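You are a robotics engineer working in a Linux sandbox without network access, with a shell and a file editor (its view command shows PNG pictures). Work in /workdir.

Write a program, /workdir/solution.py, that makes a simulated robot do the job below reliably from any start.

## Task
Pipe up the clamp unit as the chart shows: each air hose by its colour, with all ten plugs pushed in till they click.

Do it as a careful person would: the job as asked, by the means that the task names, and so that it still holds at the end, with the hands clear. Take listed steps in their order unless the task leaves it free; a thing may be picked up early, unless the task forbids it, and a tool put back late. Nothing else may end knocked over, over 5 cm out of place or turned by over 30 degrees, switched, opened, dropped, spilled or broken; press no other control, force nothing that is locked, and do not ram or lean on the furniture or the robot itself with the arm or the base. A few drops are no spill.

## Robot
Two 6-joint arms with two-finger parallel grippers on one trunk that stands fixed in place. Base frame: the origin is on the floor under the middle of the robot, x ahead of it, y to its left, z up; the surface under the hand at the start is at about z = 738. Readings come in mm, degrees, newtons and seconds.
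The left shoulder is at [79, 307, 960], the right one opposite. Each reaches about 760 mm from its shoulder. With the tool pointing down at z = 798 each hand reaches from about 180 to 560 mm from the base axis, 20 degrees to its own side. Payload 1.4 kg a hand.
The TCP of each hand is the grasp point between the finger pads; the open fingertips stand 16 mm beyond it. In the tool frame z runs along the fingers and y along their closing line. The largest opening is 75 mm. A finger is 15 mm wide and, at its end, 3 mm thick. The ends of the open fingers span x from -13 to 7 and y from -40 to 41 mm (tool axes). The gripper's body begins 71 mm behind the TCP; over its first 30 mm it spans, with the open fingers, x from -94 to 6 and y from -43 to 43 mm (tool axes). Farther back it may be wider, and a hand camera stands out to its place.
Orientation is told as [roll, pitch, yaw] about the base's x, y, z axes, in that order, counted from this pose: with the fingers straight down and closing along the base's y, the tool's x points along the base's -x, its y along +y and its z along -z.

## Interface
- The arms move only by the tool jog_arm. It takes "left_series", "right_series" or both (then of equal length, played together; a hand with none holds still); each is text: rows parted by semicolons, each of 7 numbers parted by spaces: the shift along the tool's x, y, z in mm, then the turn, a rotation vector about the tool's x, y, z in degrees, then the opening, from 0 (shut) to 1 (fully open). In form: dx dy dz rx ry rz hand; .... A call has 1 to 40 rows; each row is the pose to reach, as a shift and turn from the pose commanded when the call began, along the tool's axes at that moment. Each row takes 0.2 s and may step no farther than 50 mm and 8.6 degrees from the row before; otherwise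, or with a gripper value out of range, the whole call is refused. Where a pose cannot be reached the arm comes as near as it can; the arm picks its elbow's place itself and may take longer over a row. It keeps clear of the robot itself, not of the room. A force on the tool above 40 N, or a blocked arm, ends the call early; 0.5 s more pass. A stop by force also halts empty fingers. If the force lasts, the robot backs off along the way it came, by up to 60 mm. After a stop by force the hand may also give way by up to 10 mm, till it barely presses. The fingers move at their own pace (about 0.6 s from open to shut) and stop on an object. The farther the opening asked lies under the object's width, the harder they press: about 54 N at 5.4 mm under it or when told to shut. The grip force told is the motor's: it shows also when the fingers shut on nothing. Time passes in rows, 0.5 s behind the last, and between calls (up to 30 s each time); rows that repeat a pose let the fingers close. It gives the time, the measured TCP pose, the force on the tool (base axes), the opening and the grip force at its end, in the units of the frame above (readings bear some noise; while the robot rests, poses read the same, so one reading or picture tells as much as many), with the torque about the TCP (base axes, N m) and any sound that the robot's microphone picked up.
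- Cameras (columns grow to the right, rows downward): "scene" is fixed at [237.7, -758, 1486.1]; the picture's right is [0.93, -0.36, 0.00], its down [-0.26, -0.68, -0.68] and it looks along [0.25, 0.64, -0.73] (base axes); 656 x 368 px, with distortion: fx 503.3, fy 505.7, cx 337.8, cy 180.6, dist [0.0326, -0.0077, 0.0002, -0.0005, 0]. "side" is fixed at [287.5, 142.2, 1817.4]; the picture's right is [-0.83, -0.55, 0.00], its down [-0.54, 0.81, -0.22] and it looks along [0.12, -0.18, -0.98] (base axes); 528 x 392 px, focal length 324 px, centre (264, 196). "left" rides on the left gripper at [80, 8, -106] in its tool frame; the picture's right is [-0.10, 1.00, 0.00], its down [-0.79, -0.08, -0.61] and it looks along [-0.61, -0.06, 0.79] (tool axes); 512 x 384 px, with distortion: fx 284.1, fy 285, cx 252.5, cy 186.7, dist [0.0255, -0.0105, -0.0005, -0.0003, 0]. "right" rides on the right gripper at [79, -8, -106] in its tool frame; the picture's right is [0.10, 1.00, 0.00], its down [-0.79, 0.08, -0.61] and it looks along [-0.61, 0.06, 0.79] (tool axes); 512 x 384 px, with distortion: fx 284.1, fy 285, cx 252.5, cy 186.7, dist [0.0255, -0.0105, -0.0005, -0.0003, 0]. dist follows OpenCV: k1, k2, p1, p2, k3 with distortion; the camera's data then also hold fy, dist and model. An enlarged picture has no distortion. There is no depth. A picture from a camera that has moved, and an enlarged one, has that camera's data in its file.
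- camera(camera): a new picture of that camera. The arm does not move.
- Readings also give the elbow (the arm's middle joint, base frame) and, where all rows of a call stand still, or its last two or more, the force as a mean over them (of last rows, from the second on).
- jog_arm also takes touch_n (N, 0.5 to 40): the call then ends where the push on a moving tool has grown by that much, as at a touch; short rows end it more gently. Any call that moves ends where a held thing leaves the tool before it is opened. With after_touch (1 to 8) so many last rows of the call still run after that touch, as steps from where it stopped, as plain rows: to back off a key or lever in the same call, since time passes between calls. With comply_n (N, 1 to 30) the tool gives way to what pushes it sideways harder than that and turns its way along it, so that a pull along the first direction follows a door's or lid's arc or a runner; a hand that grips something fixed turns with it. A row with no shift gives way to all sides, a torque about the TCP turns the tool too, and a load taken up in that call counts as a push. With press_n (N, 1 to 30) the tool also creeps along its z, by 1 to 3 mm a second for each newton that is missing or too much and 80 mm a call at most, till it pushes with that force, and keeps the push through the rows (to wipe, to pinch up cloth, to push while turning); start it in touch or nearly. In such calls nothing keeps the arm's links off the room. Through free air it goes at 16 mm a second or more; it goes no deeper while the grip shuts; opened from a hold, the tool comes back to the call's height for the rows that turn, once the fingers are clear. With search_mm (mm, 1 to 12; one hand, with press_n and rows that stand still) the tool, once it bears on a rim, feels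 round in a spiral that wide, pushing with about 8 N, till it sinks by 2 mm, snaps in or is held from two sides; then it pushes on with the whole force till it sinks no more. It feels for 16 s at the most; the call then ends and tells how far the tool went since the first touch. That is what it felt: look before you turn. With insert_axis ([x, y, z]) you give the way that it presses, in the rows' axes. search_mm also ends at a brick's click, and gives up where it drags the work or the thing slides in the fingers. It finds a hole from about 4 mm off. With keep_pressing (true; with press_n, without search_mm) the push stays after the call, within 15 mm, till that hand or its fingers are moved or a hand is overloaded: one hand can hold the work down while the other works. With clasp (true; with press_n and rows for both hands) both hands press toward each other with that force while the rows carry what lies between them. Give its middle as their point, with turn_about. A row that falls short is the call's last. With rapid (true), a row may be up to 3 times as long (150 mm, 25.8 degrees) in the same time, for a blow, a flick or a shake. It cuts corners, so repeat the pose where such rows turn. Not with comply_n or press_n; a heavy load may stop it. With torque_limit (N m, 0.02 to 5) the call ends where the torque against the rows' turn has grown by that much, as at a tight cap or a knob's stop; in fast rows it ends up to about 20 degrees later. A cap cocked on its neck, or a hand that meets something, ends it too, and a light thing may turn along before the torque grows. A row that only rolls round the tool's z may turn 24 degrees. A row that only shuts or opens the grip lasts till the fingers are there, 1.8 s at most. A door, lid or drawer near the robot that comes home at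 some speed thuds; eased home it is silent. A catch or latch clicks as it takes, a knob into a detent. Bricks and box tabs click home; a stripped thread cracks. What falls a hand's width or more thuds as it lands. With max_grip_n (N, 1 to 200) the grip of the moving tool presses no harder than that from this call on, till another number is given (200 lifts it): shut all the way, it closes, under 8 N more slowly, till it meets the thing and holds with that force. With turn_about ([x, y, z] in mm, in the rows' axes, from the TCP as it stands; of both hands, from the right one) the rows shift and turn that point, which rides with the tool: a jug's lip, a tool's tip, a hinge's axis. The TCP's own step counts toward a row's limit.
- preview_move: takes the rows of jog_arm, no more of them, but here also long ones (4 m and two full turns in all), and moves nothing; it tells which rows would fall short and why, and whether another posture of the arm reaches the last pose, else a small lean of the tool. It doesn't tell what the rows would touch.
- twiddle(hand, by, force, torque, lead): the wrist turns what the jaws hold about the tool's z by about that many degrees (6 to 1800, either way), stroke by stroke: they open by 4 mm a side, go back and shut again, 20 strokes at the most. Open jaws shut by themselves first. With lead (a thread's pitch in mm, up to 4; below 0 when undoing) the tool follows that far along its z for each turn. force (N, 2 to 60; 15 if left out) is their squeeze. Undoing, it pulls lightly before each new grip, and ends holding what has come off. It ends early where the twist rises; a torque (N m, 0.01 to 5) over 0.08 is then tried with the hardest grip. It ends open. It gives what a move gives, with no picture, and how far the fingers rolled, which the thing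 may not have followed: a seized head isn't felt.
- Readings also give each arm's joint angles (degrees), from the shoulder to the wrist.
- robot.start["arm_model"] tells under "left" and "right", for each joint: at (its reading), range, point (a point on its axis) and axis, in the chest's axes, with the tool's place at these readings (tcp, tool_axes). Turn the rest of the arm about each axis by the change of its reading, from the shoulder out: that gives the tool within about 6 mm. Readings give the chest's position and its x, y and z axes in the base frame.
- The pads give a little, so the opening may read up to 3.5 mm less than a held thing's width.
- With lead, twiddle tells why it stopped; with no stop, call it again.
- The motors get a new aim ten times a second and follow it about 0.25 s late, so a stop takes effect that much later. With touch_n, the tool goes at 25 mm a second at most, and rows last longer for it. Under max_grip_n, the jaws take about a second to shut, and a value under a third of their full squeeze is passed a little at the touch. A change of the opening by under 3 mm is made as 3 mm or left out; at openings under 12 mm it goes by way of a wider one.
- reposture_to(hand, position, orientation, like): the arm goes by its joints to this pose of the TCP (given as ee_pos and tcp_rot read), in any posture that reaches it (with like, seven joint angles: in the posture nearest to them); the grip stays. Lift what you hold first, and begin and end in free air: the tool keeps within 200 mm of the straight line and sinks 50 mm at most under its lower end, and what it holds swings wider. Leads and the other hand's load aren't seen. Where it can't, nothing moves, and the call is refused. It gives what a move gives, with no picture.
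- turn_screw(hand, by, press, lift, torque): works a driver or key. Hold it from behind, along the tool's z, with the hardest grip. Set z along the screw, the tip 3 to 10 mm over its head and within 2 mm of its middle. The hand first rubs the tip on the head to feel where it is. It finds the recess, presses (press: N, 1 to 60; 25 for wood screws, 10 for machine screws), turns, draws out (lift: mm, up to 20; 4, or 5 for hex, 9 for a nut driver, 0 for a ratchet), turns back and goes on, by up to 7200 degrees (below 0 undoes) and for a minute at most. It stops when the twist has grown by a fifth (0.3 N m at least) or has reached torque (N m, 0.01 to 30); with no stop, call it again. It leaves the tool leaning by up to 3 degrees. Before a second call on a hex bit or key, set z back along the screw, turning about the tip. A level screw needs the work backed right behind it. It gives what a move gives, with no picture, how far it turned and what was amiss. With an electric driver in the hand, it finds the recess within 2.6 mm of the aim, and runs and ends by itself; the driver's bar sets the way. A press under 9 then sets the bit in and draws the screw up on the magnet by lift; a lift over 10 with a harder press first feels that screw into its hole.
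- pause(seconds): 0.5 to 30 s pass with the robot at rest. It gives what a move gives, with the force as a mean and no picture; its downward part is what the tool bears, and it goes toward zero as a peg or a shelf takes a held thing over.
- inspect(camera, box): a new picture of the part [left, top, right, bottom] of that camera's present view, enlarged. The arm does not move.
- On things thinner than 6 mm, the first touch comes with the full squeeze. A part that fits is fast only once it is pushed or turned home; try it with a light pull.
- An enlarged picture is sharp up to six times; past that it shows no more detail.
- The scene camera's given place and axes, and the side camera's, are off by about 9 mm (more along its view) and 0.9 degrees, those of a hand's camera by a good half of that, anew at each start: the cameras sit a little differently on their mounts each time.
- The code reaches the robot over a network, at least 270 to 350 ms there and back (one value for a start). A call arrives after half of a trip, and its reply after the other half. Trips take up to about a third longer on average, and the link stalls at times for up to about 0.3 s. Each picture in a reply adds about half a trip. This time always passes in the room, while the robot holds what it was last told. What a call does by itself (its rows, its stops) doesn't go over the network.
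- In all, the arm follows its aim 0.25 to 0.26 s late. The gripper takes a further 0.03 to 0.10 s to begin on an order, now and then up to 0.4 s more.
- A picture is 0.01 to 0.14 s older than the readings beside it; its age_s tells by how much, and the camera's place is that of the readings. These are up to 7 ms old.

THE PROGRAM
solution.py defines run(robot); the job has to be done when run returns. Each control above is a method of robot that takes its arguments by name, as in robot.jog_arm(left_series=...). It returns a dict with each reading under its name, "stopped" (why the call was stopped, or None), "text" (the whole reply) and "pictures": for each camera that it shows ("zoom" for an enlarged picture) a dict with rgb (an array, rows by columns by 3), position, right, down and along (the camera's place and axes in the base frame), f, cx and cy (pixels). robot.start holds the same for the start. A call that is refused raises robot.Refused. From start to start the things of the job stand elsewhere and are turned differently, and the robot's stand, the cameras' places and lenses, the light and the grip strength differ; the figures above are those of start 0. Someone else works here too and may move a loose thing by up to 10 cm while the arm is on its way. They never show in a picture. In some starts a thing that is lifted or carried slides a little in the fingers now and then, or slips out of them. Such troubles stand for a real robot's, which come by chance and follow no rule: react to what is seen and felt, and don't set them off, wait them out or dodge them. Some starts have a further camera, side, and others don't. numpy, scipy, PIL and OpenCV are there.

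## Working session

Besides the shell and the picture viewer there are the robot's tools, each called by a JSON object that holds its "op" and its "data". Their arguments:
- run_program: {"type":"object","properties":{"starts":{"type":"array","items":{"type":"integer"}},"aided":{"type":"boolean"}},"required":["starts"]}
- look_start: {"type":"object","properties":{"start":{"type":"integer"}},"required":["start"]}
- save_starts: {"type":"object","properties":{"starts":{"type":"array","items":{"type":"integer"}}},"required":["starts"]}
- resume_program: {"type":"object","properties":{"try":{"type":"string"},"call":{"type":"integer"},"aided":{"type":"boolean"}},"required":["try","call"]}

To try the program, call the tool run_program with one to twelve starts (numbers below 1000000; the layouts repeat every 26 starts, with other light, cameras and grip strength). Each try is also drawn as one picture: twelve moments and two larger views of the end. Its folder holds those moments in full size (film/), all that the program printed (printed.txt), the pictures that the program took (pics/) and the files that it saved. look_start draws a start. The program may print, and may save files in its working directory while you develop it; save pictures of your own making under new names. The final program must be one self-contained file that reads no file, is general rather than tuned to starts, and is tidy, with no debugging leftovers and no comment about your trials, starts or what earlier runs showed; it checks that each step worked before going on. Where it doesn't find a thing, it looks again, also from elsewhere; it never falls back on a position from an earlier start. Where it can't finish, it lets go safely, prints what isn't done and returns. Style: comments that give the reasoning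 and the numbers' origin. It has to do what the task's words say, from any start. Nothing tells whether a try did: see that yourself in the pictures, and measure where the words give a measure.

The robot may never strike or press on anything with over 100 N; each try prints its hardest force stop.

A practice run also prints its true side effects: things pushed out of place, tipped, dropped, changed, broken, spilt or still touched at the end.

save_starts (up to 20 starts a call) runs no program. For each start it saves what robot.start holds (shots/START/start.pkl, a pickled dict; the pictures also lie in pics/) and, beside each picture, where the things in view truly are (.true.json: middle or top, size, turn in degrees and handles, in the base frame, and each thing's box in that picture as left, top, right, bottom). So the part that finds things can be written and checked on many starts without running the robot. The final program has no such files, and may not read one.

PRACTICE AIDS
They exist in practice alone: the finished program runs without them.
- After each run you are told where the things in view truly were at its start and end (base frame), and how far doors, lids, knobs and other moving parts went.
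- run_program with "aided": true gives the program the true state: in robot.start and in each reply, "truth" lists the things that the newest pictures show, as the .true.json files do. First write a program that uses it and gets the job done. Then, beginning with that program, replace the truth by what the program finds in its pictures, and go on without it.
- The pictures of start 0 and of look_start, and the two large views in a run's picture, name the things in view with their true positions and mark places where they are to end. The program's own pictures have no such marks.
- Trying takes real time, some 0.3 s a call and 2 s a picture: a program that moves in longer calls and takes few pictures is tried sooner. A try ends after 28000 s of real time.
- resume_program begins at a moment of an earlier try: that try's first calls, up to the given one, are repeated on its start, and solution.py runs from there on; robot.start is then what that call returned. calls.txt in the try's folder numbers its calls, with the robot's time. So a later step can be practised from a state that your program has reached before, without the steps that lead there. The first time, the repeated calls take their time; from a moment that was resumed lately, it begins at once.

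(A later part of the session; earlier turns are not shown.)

```bash
cd /workdir; sed -n 420,530p src/h_job.py; cat src/g_plan.py
```

```text
    def push(self, arm, held, port):
        """Push ever harder until the plug snaps in, then ease off so that the arm does not spring."""
        for force in (8, 12, 16, 19, 22, 25, 28, 31, 34):
            if "snap" in self.sounds or not self.press(arm, held, force):
                break
        for share in (0.35, 0.1, 0):
            self.press(arm, held, share * force)
        if "snap" not in self.sounds:
            raise Trouble("the %s plug did not click in port %s" % (held.colour, port))

    def set_in(self, arm, held, port):
        """Take the held plug to its port and push it home, from another side if need be."""
        self.lift(arm, 50)
        for _ in range(3):
            held = self.check_hold(arm, held)[0]
            side = self.carry(arm, held, port)
            self.sounds.discard("snap")
            try:
                held = self.enter(arm, held, port, side)
                self.push(arm, held, port)
            except Trouble as trouble:
                print(trouble)
                home = norm(held.out_of(*arm.pose()).at(COLLAR) - port_top(port)) < 5
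                if self.lift(arm, 30) > 8 or not home:          # else it sits fast, and the click went unheard
                    self.setbacks.append((arm, port_top(port), side))
                    self.lift(arm, 25)
                    continue
            self.seated.add(port)
            return
        raise Trouble("the %s plug does not go into port %s" % (held.colour, port))

    def put_back(self, grasp):
        """Lay a plug that could not be set in down where it was taken."""
        arm = grasp.arm
        if norm(arm.pose()[0] - grasp.place) > 70:
            self.go(arm, grasp.above, plug_balls(grasp.hold), pace=0.5)
        arm.move([grasp.q + 0.1 * (grasp.above - grasp.q)], 0.2)

    def let_go(self, arm):
        arm.grip(max(arm.opening, arm.width + 15))
        p, R = arm.pose()
        ways = unit(np.array([-R[:, 2] + 0.3 * UP, way_out(R), UP]))
        q = arm.model.joints(p + 45 * ways, np.tile(R, (3, 1, 1)))
        cost = self.obstacles(arm).unease(q, OPENING) + [0, 10, 40]
        if np.isfinite(cost.min()):
            arm.move([q[cost.argmin()]], 0.3)

    def plug_in(self, grasp):
        arm = grasp.arm
        attempt = arm, grasp.place, grasp.side
        try:
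            grasp = self.approach(grasp)
            self.set_in(arm, self.take(grasp), grasp.port)
        except Trouble:
            self.setbacks.append(attempt)
            if arm.opening == 0 and arm.width > 3:
                self.put_back(grasp)
            raise
        finally:
            self.let_go(arm)

    def step(self, option):
        if isinstance(option, Rake):
            print("drawing the %s hose nearer with the %s arm" % (option.colour, option.arm.side))
            self.setbacks.append((option.arm, option.place, option.side))   # counts if the hose stays put
            self.fetch(option)
        else:
            print("taking the %s hose to port %s with the %s arm" % (option.colour, option.port, option.arm.side))
            self.plug_in(option)

    def work(self):
        """Look, choose and act, until all plugs are in or twelve rounds in a row have seated none."""
        self.prepare()
        wanted, idle = list(CHART), 0
        while len(self.seated) < len(PORTS) and idle < 12:
            before = len(self.seated)
            try:
                self.survey(wanted)
                option = self.choose()
                wanted = [option.colour] if option else list(CHART)
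                if option is None:
                    idle += 3
                    raise Trouble("no plug is found within reach")
                self.step(option)
            except Trouble as trouble:
                print(trouble)
            idle = 0 if len(self.seated) > before else idle + 1

    def finish(self):
        for arm in self.arms:
            try:
                self.park(arm)
            except Trouble as trouble:
                print(trouble)
        left = ["%s into %s" % (colour, port) for colour in CHART for port in CHART[colour] if port not in self.seated]
        print("not done: " + ", ".join(left) if left else "all ten plugs have clicked in")


def run(robot):
    job = Job(robot)
    try:
        job.work()
    except Trouble as trouble:
        print(trouble)
    finally:
        job.finish()
# ---------------------------------------------------------------------------
# Ways to take a plug and to set it into a port.
# ---------------------------------------------------------------------------
SLANTS = (50, 54, 58, 62)       # between fingers and plug; at 58 the camera sees the plug square on
SKEWS = (0, 14, -14, 28, -28)   # with more, the hexagon would wedge between the pads by its corners
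OPENING = 32.0                  # 7 mm to spare on each side of a plug
IMPOSSIBLE = 900.0              # a cost
GRIP_POINT = np.array([-3.0, 0, 11.5])              # where a plug's axis passes between the pads
FINGER_CORNERS = np.array([[-6, 0, 16.3], [7, 0, 16.3]])
GRIP_HEIGHT = 2.5               # on the plug; it keeps the fingertips 3.5 mm off the port when the plug is home


def ideal_hold(colour, slant):
    """A plug in the tool frame: across the fingers' ends, its nipple on the camera's side."""
    angle = np.radians(slant)
    axis = np.array([-np.sin(angle), 0, -np.cos(angle)])
    return Plug(colour, GRIP_POINT - GRIP_HEIGHT * axis, frame_round(axis, -UP))


def tool_for(held, p, axis, towards):
    """The tool pose that puts the held plug at p with this axis, the hand lying in the given direction."""
    R = frame_round(axis, towards) @ frame_round(held.axis, -UP).T
    return p - R @ held.p, R


def heading(degrees):
    return apply(about(2, np.radians(degrees)), [1.0, 0, 0])


def way_out(R):
    """The direction in which open fingers leave a plug: back and up, but not sideways."""
    return unit(UP - R[..., 2, 1:2] * R[..., 1] - R[..., 2])


def lies_flat(plug):
    return abs(plug.axis[2]) < 0.15 and plug.p[2] < FLAT_RADIUS + 3


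class Grasp:
    """The best way for one arm to take a loose plug. slant_costs tell how well each slant suits the port.

    The hand may also come at the plug askew, which adds to its reach: the fingers then turn it as they shut."""

    def __init__(self, obstacles, plug, port, slant_costs, near=None):
        self.arm, self.plug, self.port, self.slant_costs, self.cost = obstacles.arm, plug, port, slant_costs, np.inf
        self.colour, self.place = plug.colour, np.r_[plug.p[:2], FLAT_RADIUS] if lies_flat(plug) else plug.p
        roll = np.arange(0, 360, 5.0)
        sides = heading(roll) @ plug.R.T
        side_costs = (obstacles.bad_luck(self.place, sides) + 10 * (1 - sides[:, 2])
                      + 3 * np.sin(np.radians(6 * roll)) ** 2)          # the pads meet flats or corners squarely
        for skew, (slant, slant_cost) in itertools.product(SKEWS, zip(SLANTS, slant_costs)):
            cost = side_costs + slant_cost + (skew / 6) ** 2
            if cost.min() > min(self.cost, IMPOSSIBLE):
                continue
            hold, opening = ideal_hold(plug.colour, slant), OPENING + 0.4 * abs(skew)
            p, R = tool_for(hold, self.place, turn(skew * sides) @ plug.axis, sides)
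            # A hand that leans sideways meets the table sooner, and so gets less of the plug.
            corners = np.array([FINGER_CORNERS[0] + [0, side * (opening / 2 + 2.5), 0] for side in (-1, 1)])
            short = np.maximum(0, 1 - p[:, 2] - (R[:, 2] @ corners.T).min(1)) / np.maximum(sides[:, 2], 0.1)
            p = p + short[:, None] * sides
            between = p[:, None] + np.linspace(*corners, 7) @ np.swapaxes(R, 1, 2)
            cost += 1.5 * short ** 2 + 10 * np.maximum(0, 3 - ball_distance(between, obstacles.soft).min(1))
            p[(short > 8.5) | (cost > self.cost)] = np.nan
            q, above = self.arm.model.joints(p, R), self.arm.model.joints(p + 40 * way_out(R), R)
            cost += obstacles.unease(q, opening) + 0.5 * obstacles.unease(above, opening)
            if near is not None:
                cost += 0.3 * np.nan_to_num(abs(q - near).max(1))
            k = cost.argmin()
            if cost[k] < self.cost:
                self.cost, self.side, self.short, self.q, self.above = cost[k], sides[k], short[k], q[k], above[k]
                self.opening, self.hold = opening, Plug(plug.colour, (self.place - p[k]) @ R[k], hold.R)


class Rake:
    """The best way for one arm to draw a far hose nearer, with its shut fingertips set down behind it.

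    Drawn by its middle, the hose trails its plugs, which then point away from the robot, as suits the hand."""

    def __init__(self, obstacles, colour, curve, other_curves):
        self.arm, self.colour, self.cost = obstacles.arm, colour, np.inf
        for k in range(2, len(curve) - 2, 3):
            across = unit(np.cross(UP, curve[k + 2] - curve[k - 2]))
            way = unit(-np.sign(across[0]) * across - [1, 0, 0])
            start = curve[k] * [1, 1, 0] - 16 * way
            length = min((start[0] - 145) / -way[0], 220)               # the unit's plate ends at 118
            if length < 40 or curve[k, 2] > 25:
                continue
            steps = np.arange(0, length, 4)
            met = steps[ball_distance(start + np.outer(steps, way), as_balls(other_curves, 0)) < 12]
            if len(met) and met[0] > 70:                                # stop short of the next hose if that helps
                length, met = met[0] - 25, []
            stroke = start + np.outer(np.linspace(0, length, 8), way)
            q = self.postures(obstacles, np.vstack([start + 35 * UP + 10 * way, stroke, stroke[-1] + 45 * UP]))
            if q is None:
                continue
            cost = (obstacles.unease(q, 0.0).mean() / 2 + (k - len(curve) // 2) ** 2 / 8 + 150 * (len(met) > 0)
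                    + 1500 / length + obstacles.bad_luck(start, way))
            if cost < self.cost:
                self.cost, self.place, self.side, self.q = cost, start, way, q

    def postures(self, obstacles, places):
        """For each place of the fingertips the steepest hand that reaches it, its flat side towards the hose."""
        model = self.arm.model
        out = unit((places - model.shoulder()) * [1, 1, 0])[:, None]
        pitch = np.radians(np.arange(0, 58, 0.25))[:, None]
        options = []
        for flip in (1, -1):
            R = frame_round(np.sin(pitch) * out - np.cos(pitch) * UP, flip * np.cross(UP, out))
            q = model.joints(places[:, None] + 3.2 * UP - 13 * R[..., 2], R)
            merit = np.where(in_range(q, 4), np.minimum(q[..., 2], 45) - 10 * pitch[:, 0], -np.inf)
            if np.isfinite(merit.max(1)).all():
                options.append(q[np.arange(len(q)), merit.argmax(1)])
        return min(options, key=lambda q: obstacles.unease(q, 0.0).sum(), default=None)


def push_lead(arm, q, point, force):
    """How far the command has to lead the joints for this point of the tool to push with this force."""
    return levers(arm.sign, q, point) @ (arm.model.axes @ force) / 1000 / STIFFNESS


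def bear_down(arm, q, held, force, askance=0.0):
    """The lead that pushes the held plug down, and by the share askance away from the robot.

    The command then lies far beyond the hand, and the robot has to accept that pose, too: so its room is told."""
    lead = push_lead(arm, q, held.at(COLLAR), force * (askance * arm.model.axes[0] - UP))
    lead += arm.lead(np.clip(lead, -1, 1))
    return lead, np.min([self_clearance(arm, q + share * lead, 17.0) for share in (0.4, 0.7, 1)], 0)


def overreach(arm, q, command):
    """Over 1 where the robot, after half a second, takes the arm for blocked: at 205 mm or 28 degrees of lead."""
    return np.maximum(norm(forward(arm.sign, command)[0] - forward(arm.sign, q)[0]) / 205, abs(command - q).max(-1) / 28)


def best_side(obstacles, held, port, likes=None):
    """From which side the hand best sets this plug into the port, and at what cost."""
    arm = obstacles.arm
    sides = heading(np.arange(0, 360, 4.0))
    p, R = tool_for(held, seated_plug(held.colour, port).p, UP, sides)
    q = arm.model.joints(p, R)
    cost = obstacles.unease(q, OPENING) + 0.3 * obstacles.unease(arm.model.joints(p + 40 * UP, R), OPENING)
    valid = cost < IMPOSSIBLE
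    q = q[valid]
    lead, room = bear_down(arm, q, held, 28)        # a plug takes up to 25 N
    cost[valid] += (300 * np.maximum(0, 4 - bear_down(arm, q, held, 28, 0.15)[1]) + 2 * np.maximum(0, 10 - room)
                    + 100 * np.maximum(0, overreach(arm, q, q + lead) - 1) ** 2)
    cost += obstacles.bad_luck(port_top(port), sides)
    if likes is not None:
        cost += (angle_between(sides, likes) / 30) ** 2
    return sides[cost.argmin()], cost.min()
```

```bash
cd /workdir; cat src/e_arm.py src/f_world.py
```

```text
# ---------------------------------------------------------------------------
# An arm: its calibration and its motion.
# ---------------------------------------------------------------------------
class Trouble(Exception):
    """A step did not work out; the caller looks again and tries another way."""


class Calibration:
    """Ties an arm's joint readings and its camera to the unit's frame.

    The spreads and the droop below come from one common fit to many such calibrations."""

    # What is fitted, each with its spread: the unit's place and turn, the joints' zeros,
    # and the camera's shift and turn on its mount.
    SPREAD = np.r_[300, 300, 15, 0.3, 0.25, 60, 0.01, 0.2, 0.25, 2.2, 1.4, 1.8, 4.5, 4.5, 4.5, 0.3, 0.4, 0.1]
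    MIDDLE, LEAN = np.array([350.0, 0, 738]), turn([0, 1, 0])      # the table, as the readings have it
    DROOP_PER_TORQUE = np.array([0, 0.035, 0.025, 0.05, 0.25, 0])
    SLACK = np.array([0, 0.32, 0.06, 0.29, 0.08, 0])               # taken up by the arm's weight
    PLAY = np.array([0.19, 0.09, 0.12, 0.28, 0.3, 0.21])           # left to chance at each stop

    def __init__(self, sign, camera_place, camera_axes):
        self.sign, self.nominal = sign, (camera_place, camera_axes)
        self.sightings = []
        self.use(np.zeros(len(self.SPREAD)))

    def use(self, x):
        self.x = x
        self.origin, self.axes = self.MIDDLE + x[:3], self.LEAN @ turn([*x[3:5], 0]) @ turn(x[5] * UP)
        self.camera_place = self.nominal[0] + x[12:15]
        self.camera_axes = turn(x[15:18]) @ self.nominal[1]

    def place_unit(self, in_base, in_unit):
        """Set the unit's place roughly from one view that is posed in both frames."""
        axes = in_base.R @ in_unit.R.T
        sight = axes @ -in_unit.p
        origin = in_base.p + sight * (self.MIDDLE[2] - in_base.p[2]) / sight[2]
        self.use(np.r_[origin - self.MIDDLE, 0, 0, np.degrees(np.arctan2(axes[1, 0], axes[0, 0])), self.x[6:]])

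    def joint_error(self, q):
        torque = gravity_torque(self.sign, q)
        return self.x[6:12] + self.DROOP_PER_TORQUE * torque + self.SLACK * np.tanh(torque / 0.2)

    def to_unit(self, points):
        return (points - self.origin) @ self.axes

    def shoulder(self):
        return self.to_unit(BASE_AXIS * [1, self.sign, 1])

    def tool(self, q):
        p, R, _, _ = forward(self.sign, q + self.joint_error(q))
        return self.to_unit(p), self.axes.T @ R

    def camera(self, q):
        p, R = self.tool(q)
        return p + R @ self.camera_place, R @ self.camera_axes

    def joints(self, p, R):
        """The readings at which the tool truly has this pose."""
        q = inverse(self.sign, p @ self.axes.T + self.origin, self.axes @ R)
        return q - self.joint_error(q - self.x[6:12])

    def add(self, q, view, points, pixels):
        """Take in that these points of the unit were seen at these pixels, and fit anew."""
        # A mark is found to 0.15 pixels; the play of the joints moves all marks of a view together.
        nudged = np.array([view.moved(*self.camera(q + nudge)).project(points).ravel()
                           for nudge in [np.zeros(6), *np.diag(self.PLAY)]])
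        play = nudged[1:] - nudged[0]
        weight = np.linalg.inv(np.linalg.cholesky(0.15 ** 2 * np.eye(pixels.size) + play.T @ play))
        self.sightings.append((q, view, points, pixels, weight))
        postures = np.array([sighting[0] for sighting in self.sightings])

        def residual(x):
            self.use(x)
            misses = [w @ (v.moved(p, R).project(marks) - seen).ravel()
                      for (_, v, marks, seen, w), p, R in zip(self.sightings, *self.camera(postures))]
            return np.concatenate([*misses, x / self.SPREAD])

        x = least_squares(residual, self.x, x_scale=self.SPREAD, max_nfev=10).x
        self.use(least_squares(residual, x, x_scale=self.SPREAD, loss="soft_l1", f_scale=2.5, max_nfev=15).x)


# Measured on the arms: a joint's torque in N m for each degree that the command leads it, the
# leads at which friction lets it turn backwards and forwards, and how exactly it then stops.
STIFFNESS = np.radians([80, 80, 80, 10, 10, 10])
LEADS = np.array([[-0.3, -1.65, -1.1, -0.95, -0.8, -0.7], [0.3, 1.2, 0.65, 1.05, 0.95, 0.7]])
SCATTER = np.array([0.1, 0.2, 0.25, 0.2, 0.15, 0.15])
RUN_UP = 0.8                                        # a joint that breaks loose jumps by about half of this
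FULL_OPENING = 75.0


class Arm:
    """Drives one arm by joint angles and keeps track of the pose last commanded."""

    def __init__(self, robot, side, sounds):
        self.robot, self.side, self.sounds = robot, side, sounds
        self.sign = 1 if side == "right" else -1
        self.read(robot.start)
        self.camera = Camera(robot, side)
        p, R = forward(self.sign, self.q)[:2]
        self.model = Calibration(self.sign, (self.camera.p - p) @ R, R.T @ self.camera.R)
        self.opening = min(self.width, FULL_OPENING)
        self.leads = LEADS.copy()
        self.resync()

    def read(self, reply):
        # The third joint angle is a dummy. The others are rounded, which the TCP's place makes up for.
        told = np.delete(np.array(reply[self.side + "_joint angles"], float), 2)
        rest = reply[self.side + "_ee_pos"] - forward(self.sign, told)[0]
        self.q = told + np.degrees(rest @ np.linalg.pinv(levers(self.sign, told, np.zeros(3)), 0.1))
        self.width = reply[self.side + "_grip_width"]
        self.force = np.array(reply[self.side + "_wrist_force"], float)
        self.sounds.update(sound for sound in ("snap", "pop") if sound in str(reply.get("heard")))

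    def resync(self):
        """Rows count from the commanded pose, which is never told: so command the present one."""
        self.command = self.q.copy()
        p, R = forward(self.sign, self.command)[:2]
        angles = Rotation.from_matrix(R @ TOOL_DOWN).as_euler("xyz", degrees=True)
        try:
            self.read(self.robot.reposture_to(hand=self.side, position=p.tolist(), orientation=angles.tolist(),
                                              like=np.insert(self.command, 2, 0).tolist()))
        except self.robot.Refused:
            pass                                    # then the measured pose is the best guess

    def pose(self):
        return self.model.tool(self.q)

    def series(self, commands):
        p0, R0 = forward(self.sign, self.command)[:2]
        p, R = forward(self.sign, np.array(commands))[:2]
        rows = np.c_[(p - p0) @ R0, turn_vector(R0.T @ R), np.full(len(p), self.opening / FULL_OPENING)]
        return {self.side + "_series": "; ".join(" ".join("%.3f" % value for value in row) for row in rows)}

    def play(self, commands):
        """Send one row for each set of joint angles. False if the robot cut them short."""
        for first in range(0, len(commands), 40):
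            part = commands[first:first + 40]
            try:
                reply = self.robot.jog_arm(**self.series(part))
            except self.robot.Refused:
                return False
            self.read(reply)
            self.command = part[-1]
            if reply["stopped"] or "out of reach" in reply["text"]:
                self.resync()
                return False
        return True

    def spaced(self, waypoints, pace=1.0):
        """Rows through the waypoints, each within the 50 mm and 8.6 degrees that a row may take."""
        rows, last = [], self.command
        for q in waypoints:
            p, R = forward(self.sign, np.linspace(last, q, 11))[:2]
            steps = max(norm(np.diff(p, axis=0)).max() / 45,
                        norm(turn_vector(R[1:] @ R[:-1].transpose(0, 2, 1))).max() / 8)
            rows += list(np.linspace(last, q, int(10 * steps / pace) + 2)[1:])
            last = q
        return rows

    def lead(self, way=0.0):
        """The leads that turn the joints this way (-1 or 1), or leave them to their friction (0)."""
        return self.leads.mean(0) + way * (self.leads[1] - self.leads[0]) / 2

    def move(self, waypoints, pace=1.0):
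        """Go through joint waypoints, and wait three rows for the joints to come to rest."""
        commands, last = [], self.q
        for q in waypoints:
            lead = self.lead(0.9 * np.clip((q - last) / 0.3, -1, 1))
            commands += [last + 0.05 * (q - last) + lead, q + lead]
            last = q
        return self.play(self.spaced(commands, pace) + 3 * commands[-1:])

    def creep(self, turns, free=True):
        """Turn some joints by a little. One that has less than RUN_UP to go first backs off upwards."""
        downwards = np.where(levers(self.sign, self.q, np.zeros(3))[:, 2] > 1, -1, 1)
        short = (abs(turns) < RUN_UP) & (turns != 0)
        way = np.where(short, downwards, np.sign(turns))
        goal = self.q + turns
        start = np.where(short, goal - way * RUN_UP, self.q)
        back = 2 * [start + self.lead(-way * short)]
        forth = list(np.linspace(start, goal, 4) + self.lead(way))
        if self.play(self.spaced(back + forth) + 3 * forth[-1:]) and free:
            self.leads += 0.4 * np.clip(goal - self.q, -0.5, 0.5) * [way < 0, way > 0]
            self.leads = np.clip(self.leads, LEADS - 0.6, LEADS + 0.6)

    def sweeps(self, point):
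        """For a degree of each joint: the shift of this point of the tool, then its turn, in the unit's frame."""
        axes = forward(self.sign, self.q)[3]
        return np.c_[np.radians(levers(self.sign, self.q, point)) @ self.model.axes, axes @ self.model.axes]

    def steer(self, point, change, gauges):
        """Shift and turn the tool about a point of it, using those few joints that will leave the least error.

        Each row of gauges is a direction of change divided by the error that can be borne in it."""
        effect, wanted = self.sweeps(point) @ gauges.T, gauges @ change
        options = []
        for used in itertools.product((0, 1), repeat=6):
            part = effect * np.c_[list(used)]
            turns = np.linalg.solve(part @ part.T + 0.01 * np.eye(6), part @ wanted) * used
            error = np.sum((turns @ part - wanted) ** 2) + np.sum((SCATTER[:, None] * part) ** 2) + 0.01 * turns @ turns
            options.append((error, turns))
        self.creep(min(options[1:], key=lambda option: option[0])[1])

    def grip(self, opening, lead=0.0):
        self.opening = opening
        return self.play(self.spaced(4 * [self.q + lead + self.lead(np.clip(4 * lead, -1, 1))]))

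    def photo(self, target=None, span=None):
        self.camera.p, self.camera.R = self.model.camera(self.q)
        return self.camera.photo(target, span)


# ---------------------------------------------------------------------------
# What stands in the way, and paths round it.
# ---------------------------------------------------------------------------
# Boxes in the unit's frame, as lowest and highest corner.
FIXTURES = np.array([
    [[-95, -405, -300], [700, 1500, 0]],            # the tables
    [[-50, -295, 0], [118, 295, PLATE_TOP]],
    [[-40, -146, 0], [20, 146, BLOCK_TOP]],         # manifold and its coils
    [[54, -58, 0], [108, 58, BLOCK_TOP]],           # regulator
    [[42, 118, 0], [95, 280, BLOCK_TOP]],           # clamp cylinder
    [[42, -280, 0], [95, -118, BLOCK_TOP]],         # feed cylinder
    [[-900, -1200, -300], [700, -590, 110]],        # the lathe to the right: bed
    [[300, -1200, -300], [900, -490, 420]],         # and headstock
    [[55, 475, 0], [300, 900, 55]],                 # parts on the table to the left
    [[300, 560, 0], [700, 1100, 300]],              # and their chart
], float)
CHART_FOOT, CHART_NORMAL, CHART_HALF_WIDTH, CHART_HEIGHT = 345.0, unit([-0.83, 0, 0.56]), 225.0, 265.0
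DECK = np.array([[-300, -427, 792], [150, 427, 851]], float)     # the robot's own, in the base frame
DECK_GAP = 14.0                                     # the robot refuses to come nearer to itself


def hand_balls(opening):
    """Balls (x, y, z, radius) that fill the hand, in the tool frame; from pictures of it."""
    balls = [(-44, 0, -115, 30), (-74, 0, -104, 17), (-82, 0, -80, 12), (-6, 0, -80, 12),
             (15, 0, -120, 8), (45, 0, -120, 8)]
    for side in (-1, 1):
        balls += [(x, side * (opening / 2 + y), z, r) for x, y, z, r in (
            (-3.5, 0, 13, 3), (4, 0, 13, 3), (2, 2, -6, 7), (-17, 2, -9, 7), (-4, 6, -32, 10), (-42, 6, -36, 10))]
        balls += [(x, side * 31, z, 12) for x, z in ((-6, -62), (-44, -62), (-82, -68), (-6, -82), (-82, -82))]
    return np.array(balls, float)


def box_distance(points, boxes):
    outside = np.maximum(boxes[..., 0, :] - points, points - boxes[..., 1, :])
    return norm(np.maximum(outside, 0)) + np.minimum(outside.max(-1), 0)


def ball_distance(points, balls):
    """From each point to the nearest of the balls."""
    if len(balls) == 0:
        return np.full(points.shape[:-1], 1e3)
    flat, centres = points.reshape(-1, 3).astype(np.float32), balls[:, :3].astype(np.float32)
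    squares = (flat ** 2).sum(1)[:, None] - 2 * flat @ centres.T + (centres ** 2).sum(1)
    return (np.sqrt(np.maximum(squares, 0)) - balls[:, 3].astype(np.float32)).min(1).reshape(points.shape[:-1])


def as_balls(points, radius):
    points = np.reshape(points, (-1, 3))
    return np.c_[points, np.full(len(points), radius)]


def arm_balls(arm, q, opening):
    """Centres (base frame) and radii of balls that fill the arm from the elbow on."""
    p, R, points, axes = forward(arm.sign, q)
    elbow, wrist, knuckle = (points[..., i, :] for i in (2, 3, 4))
    camera = arm.model.camera_place - 13 * arm.model.camera_axes[:, 2]
    hand = np.vstack([hand_balls(opening), [*camera, 17]])
    links = [(knuckle, 36), (knuckle - 58 * arm.sign * axes[..., 4, :], 40), (wrist, 48), (elbow, 55)]
    links += [(wrist + k * (elbow - wrist), 45) for k in (0.25, 0.5, 0.75)]
    centres = np.concatenate([p[..., None, :] + hand[:, :3] @ np.swapaxes(R, -1, -2),
                              np.stack([centre for centre, _ in links], -2)], -2)
    return centres, np.r_[hand[:, 3], [radius for _, radius in links]]


def self_clearance(arm, q, opening=30.0):
    """How far a commanded posture is from those that the robot refuses, in mm; 3 mm count as a degree."""
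    centres, radii = arm_balls(arm, q, opening)
    post = np.hypot(centres[..., 0] - BASE_AXIS[0], abs(centres[..., 1]) + BASE_AXIS[1]) - 45
    post = np.maximum(post, centres[..., 2] - 1010)
    body = (np.minimum(box_distance(centres, DECK), post) - radii).min(-1) - DECK_GAP
    return np.minimum(body, 3 * np.minimum(q - JOINT_LOW, JOINT_HIGH - q).min(-1))


def fixture_distance(points):
    chart = np.maximum((points - [CHART_FOOT, 0, 0]) @ CHART_NORMAL,
                       np.maximum(abs(points[..., 1]) - CHART_HALF_WIDTH, points[..., 2] - CHART_HEIGHT))
    boxes = box_distance(points.astype(np.float32)[..., None, :], FIXTURES.astype(np.float32)).min(-1)
    return np.minimum(boxes, chart)


class Obstacles:
    """The surroundings of one arm. Hard things must be kept clear of; soft ones (hoses) should be."""

    def __init__(self, arm, other, hard, soft, setbacks):
        self.arm, self.setbacks = arm, setbacks
        centres, radii = arm_balls(other, other.q, FULL_OPENING)
        upper_arm = np.linspace(*forward(other.sign, other.q)[2][1:3], 4)
        self.hard = np.vstack([as_balls([port_top(name) - 9 * UP for name in PORTS], 11),
                               as_balls(KNOB - 14 * UP, 18),
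                               np.c_[arm.model.to_unit(centres), radii + 30][radii > 8],
                               as_balls(arm.model.to_unit(np.vstack([upper_arm, centres[radii < 5]])), 60), *hard])
        self.soft = np.vstack([np.zeros((0, 4)), *soft])

    def ball_gaps(self, q, opening, load=None):
        """For each posture and each ball of the arm: the gaps to hard and to soft things.

        load holds further balls in the tool frame."""
        model = self.arm.model
        centres, radii = arm_balls(self.arm, q + model.joint_error(q), opening)
        centres = model.to_unit(centres)
        if load is not None:
            p, R = model.tool(q)
            centres = np.concatenate([centres, p[..., None, :] + load[:, :3] @ np.swapaxes(R, -1, -2)], -2)
            radii = np.r_[radii, load[:, 3]]
        hard = np.minimum(fixture_distance(centres), ball_distance(centres, self.hard)) - radii
        return hard, ball_distance(centres, self.soft) - radii

    def gaps(self, q, opening, load=None):
        return [gap.min(-1) for gap in self.ball_gaps(q, opening, load)]

    def unease(self, q, opening):
        """A cost for working in each posture: from tight room, a hidden plug and joints near their stops."""
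        cost = np.full(len(q), np.inf)
        valid = in_range(q, 2.5)
        q = q[valid]
        sight = as_balls(np.linspace(self.arm.model.camera_place, 0, 9)[1:-1], 0)
        hard, soft = self.ball_gaps(q, opening, sight)
        in_sight = np.minimum(hard, soft)[:, -len(sight):].min(1)
        hard, soft = hard[:, :-len(sight)], soft[:, :-len(sight)]
        bulk = np.where(arm_balls(self.arm, q, opening)[1] > 5, 1, 0.1)     # the fingertips are steered by eye
        own = self_clearance(self.arm, q, opening)
        stops = np.minimum(q - JOINT_LOW - [0, 0, 22, 0, 0, 0], JOINT_HIGH - q)    # the elbow is straight at 14
        cost[valid] = ((np.maximum(0, 10 - hard) ** 2 @ bulk) / 8 + 1e3 * np.maximum(0, -hard.min(1))
                       + np.clip(3 - soft, 0, 20).sum(1) + 3 * np.clip(7 - in_sight, 0, 12)
                       + (np.maximum(0, 12 - stops) ** 2).sum(1) / 5
                       + np.maximum(0, 25 - own) ** 2 / 20 + 1e3 * np.maximum(0, 5 - own))
        return cost

    def bad_luck(self, place, sides):
        """A cost for coming at a place from these sides, if that has gone wrong before."""
        return sum(20 + 40 * np.exp(-(angle_between(sides, side) / 20) ** 2)
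                   for arm, where, side in self.setbacks if arm is self.arm and norm(where - place) < 25)

    def path(self, start, goal, opening, load=None, extra_cost=None):
        """Joint waypoints from start to goal, the straight way bent at two places as needed."""
        arm, rng = self.arm, np.random.default_rng(0)
        ends = np.array([start, goal])
        end_hard, end_soft = self.gaps(ends, opening, load)
        end_self = self_clearance(arm, ends, opening)
        p, R = arm.model.tool(np.linspace(start, goal, 4))
        blend = np.stack([np.interp(np.linspace(0, 3, 25), range(4), row) for row in np.eye(4)], 1)

        def judge(bends):
            corners = np.concatenate([np.broadcast_to(start, (len(bends), 1, 6)), bends,
                                      np.broadcast_to(goal, (len(bends), 1, 6))], 1)
            q = blend @ corners
            hard, soft = self.gaps(q, opening, load)
            own = self_clearance(arm, q, opening)
            places, axes = arm.model.tool(q)
            steps = norm(np.diff(places, axis=1)) + 1.5 * abs(np.diff(q, axis=1)).max(-1)
            # Friction takes the hand up to 20 mm off its path, so that much room is wanted.
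            crowding = (np.maximum(0, 28 - hard) ** 2 / 25 + np.maximum(0, 22 - soft) ** 2 / 60
                        + np.maximum(0, 18 - own) ** 2 / 20)
            if extra_cost is not None:
                crowding = crowding + extra_cost(places, axes)
            cost = (steps * (1 + (crowding[:, 1:] + crowding[:, :-1]) / 2)).sum(1)
            breach = (np.maximum(0, min(8, end_hard.min() - 1) - hard.min(1))
                      + np.maximum(0, min(4, end_self.min() - 1) - own.min(1)))
            return cost + 1e4 * (breach > 0) + 1e3 * breach, breach, cost / steps.sum(1).clip(1)

        straight = np.linspace(start, goal, 4)[1:3]
        _, breach, excess = judge(straight[None])
        if breach[0] == 0 and excess[0] < 1.2:
            return [goal]
        seeds = [straight] + [arm.model.joints(p[pair] + lift * UP, R[pair])
                              for lift in (0, 40, 90, 150) for pair in ([1, 2], [0, 3], [0, 2], [1, 3])]
        bends = np.array([seed for seed in seeds if np.isfinite(seed).all()])
        for scatter in (14, 10, 7, 5, 3):
            best = bends[np.argsort(judge(bends)[0])[:5]]
            noise = rng.normal(size=(9, *best.shape)) * 0.6 + rng.normal(size=(9, len(best), 1, 6)) * 0.8
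            bends = np.concatenate([best, *(best + scatter * noise * [0.6, 0.7, 0.9, 1.3, 1.3, 1.3])])
        cost, breach, _ = judge(bends)
        if breach[cost.argmin()] > 0:
            raise Trouble("no free way for the %s arm" % arm.side)
        return [*bends[cost.argmin()], goal]


def in_range(q, margin):
    return np.all((q > JOINT_LOW + margin) & (q < JOINT_HIGH - margin), -1)


def viewpoints(obstacles, target, distances):
    """Free postures with the target in the part of the picture above the fingers, and their sight lines."""
    model = obstacles.arm.model
    roll, pitch, yaw, distance = grid(range(-45, 46, 15), range(-60, 46, 15), range(-180, 180, 20), distances)
    R = Rotation.from_euler("xyz", np.c_[roll, pitch, yaw], degrees=True).as_matrix() @ TOOL_DOWN
    sight = R @ model.camera_axes @ unit([0, -0.35, 1])
    q = model.joints(target - distance[:, None] * sight - R @ model.camera_place, R)
    keep = in_range(q, 5) & (sight[:, 2] < -0.3)
    q, sight = q[keep], sight[keep]
    hard, soft = obstacles.gaps(q, 10.0)
    keep = (hard > 30) & (soft > 15) & (self_clearance(obstacles.arm, q) > 14)
    return q[keep], sight[keep]


def count_marks(arm, q):
    """How many of the unit's marks the hand camera would see well from each posture."""
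    marks = np.array([centre for centre, _ in LABELS] + [port_top(name) for name in PORTS])
    p, R = arm.model.camera(q)
    sight = unit(marks - p[:, None])
    local = sight @ R
    right, down = np.moveaxis(local[..., :2] / np.maximum(local[..., 2:], 0.01), -1, 0)
    clear_of_hand = down < np.minimum(0.3, 1.3 * abs(right) - 0.25)
    return np.sum((abs(right) < 0.78) & (down > -0.55) & clear_of_hand & (sight[..., 2] < -0.55), 1)


def hose_curve(a, b):
    """Points along the hose between two plugs: a Bezier curve of the hose's length."""
    t = np.linspace(0, 1, 41)[:, None]
    handle = np.linspace(10, 300, 30)[:, None, None]
    curves = (a.at(HOSE_END) * (1 + 2 * t) * (1 - t) ** 2 + b.at(HOSE_END) * (3 - 2 * t) * t ** 2
              + 3 * handle * t * (1 - t) * (a.axis * (1 - t) + b.axis * t))
    curves[..., 2] = np.maximum(curves[..., 2], HOSE_RADIUS)
    return curves[abs(norm(np.diff(curves, axis=1)).sum(1) - HOSE_LENGTH).argmin()]


def trace_hose(view, colour, curve):
    """Shift the points of a guessed curve sideways onto the smoothest line of the hose's colour."""
    offsets = np.arange(-60, 61, 2.0)
    points = curve[:, None] + offsets[:, None] * unit(np.cross(UP, np.gradient(curve, axis=0)))[:, None]
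    pixels = view.project(points)
    gain = lookup(blur(tint(view, colour), 1), pixels) * view.shows(pixels) - abs(offsets) / 600
    bends = (offsets[:, None] - offsets) ** 2 / 80
    total, links = -offsets ** 2 / 20, []
    for row in gain[1:]:
        links.append((total - bends).argmax(1))
        total = (total - bends).max(1) + row
    chosen = [(total - offsets ** 2 / 20).argmax()]
    for link in links[::-1]:
        chosen.append(link[chosen[-1]])
    return points[np.arange(len(curve)), chosen[::-1]]


def plug_balls(plug):
    return np.c_[plug.at(np.array([-21, -6, 1, 8, 20])), [4, 9, 9, 9, 5]]


def seated_plug(colour, port):
    return Plug(colour, port_top(port) - COLLAR * UP, np.eye(3))
```

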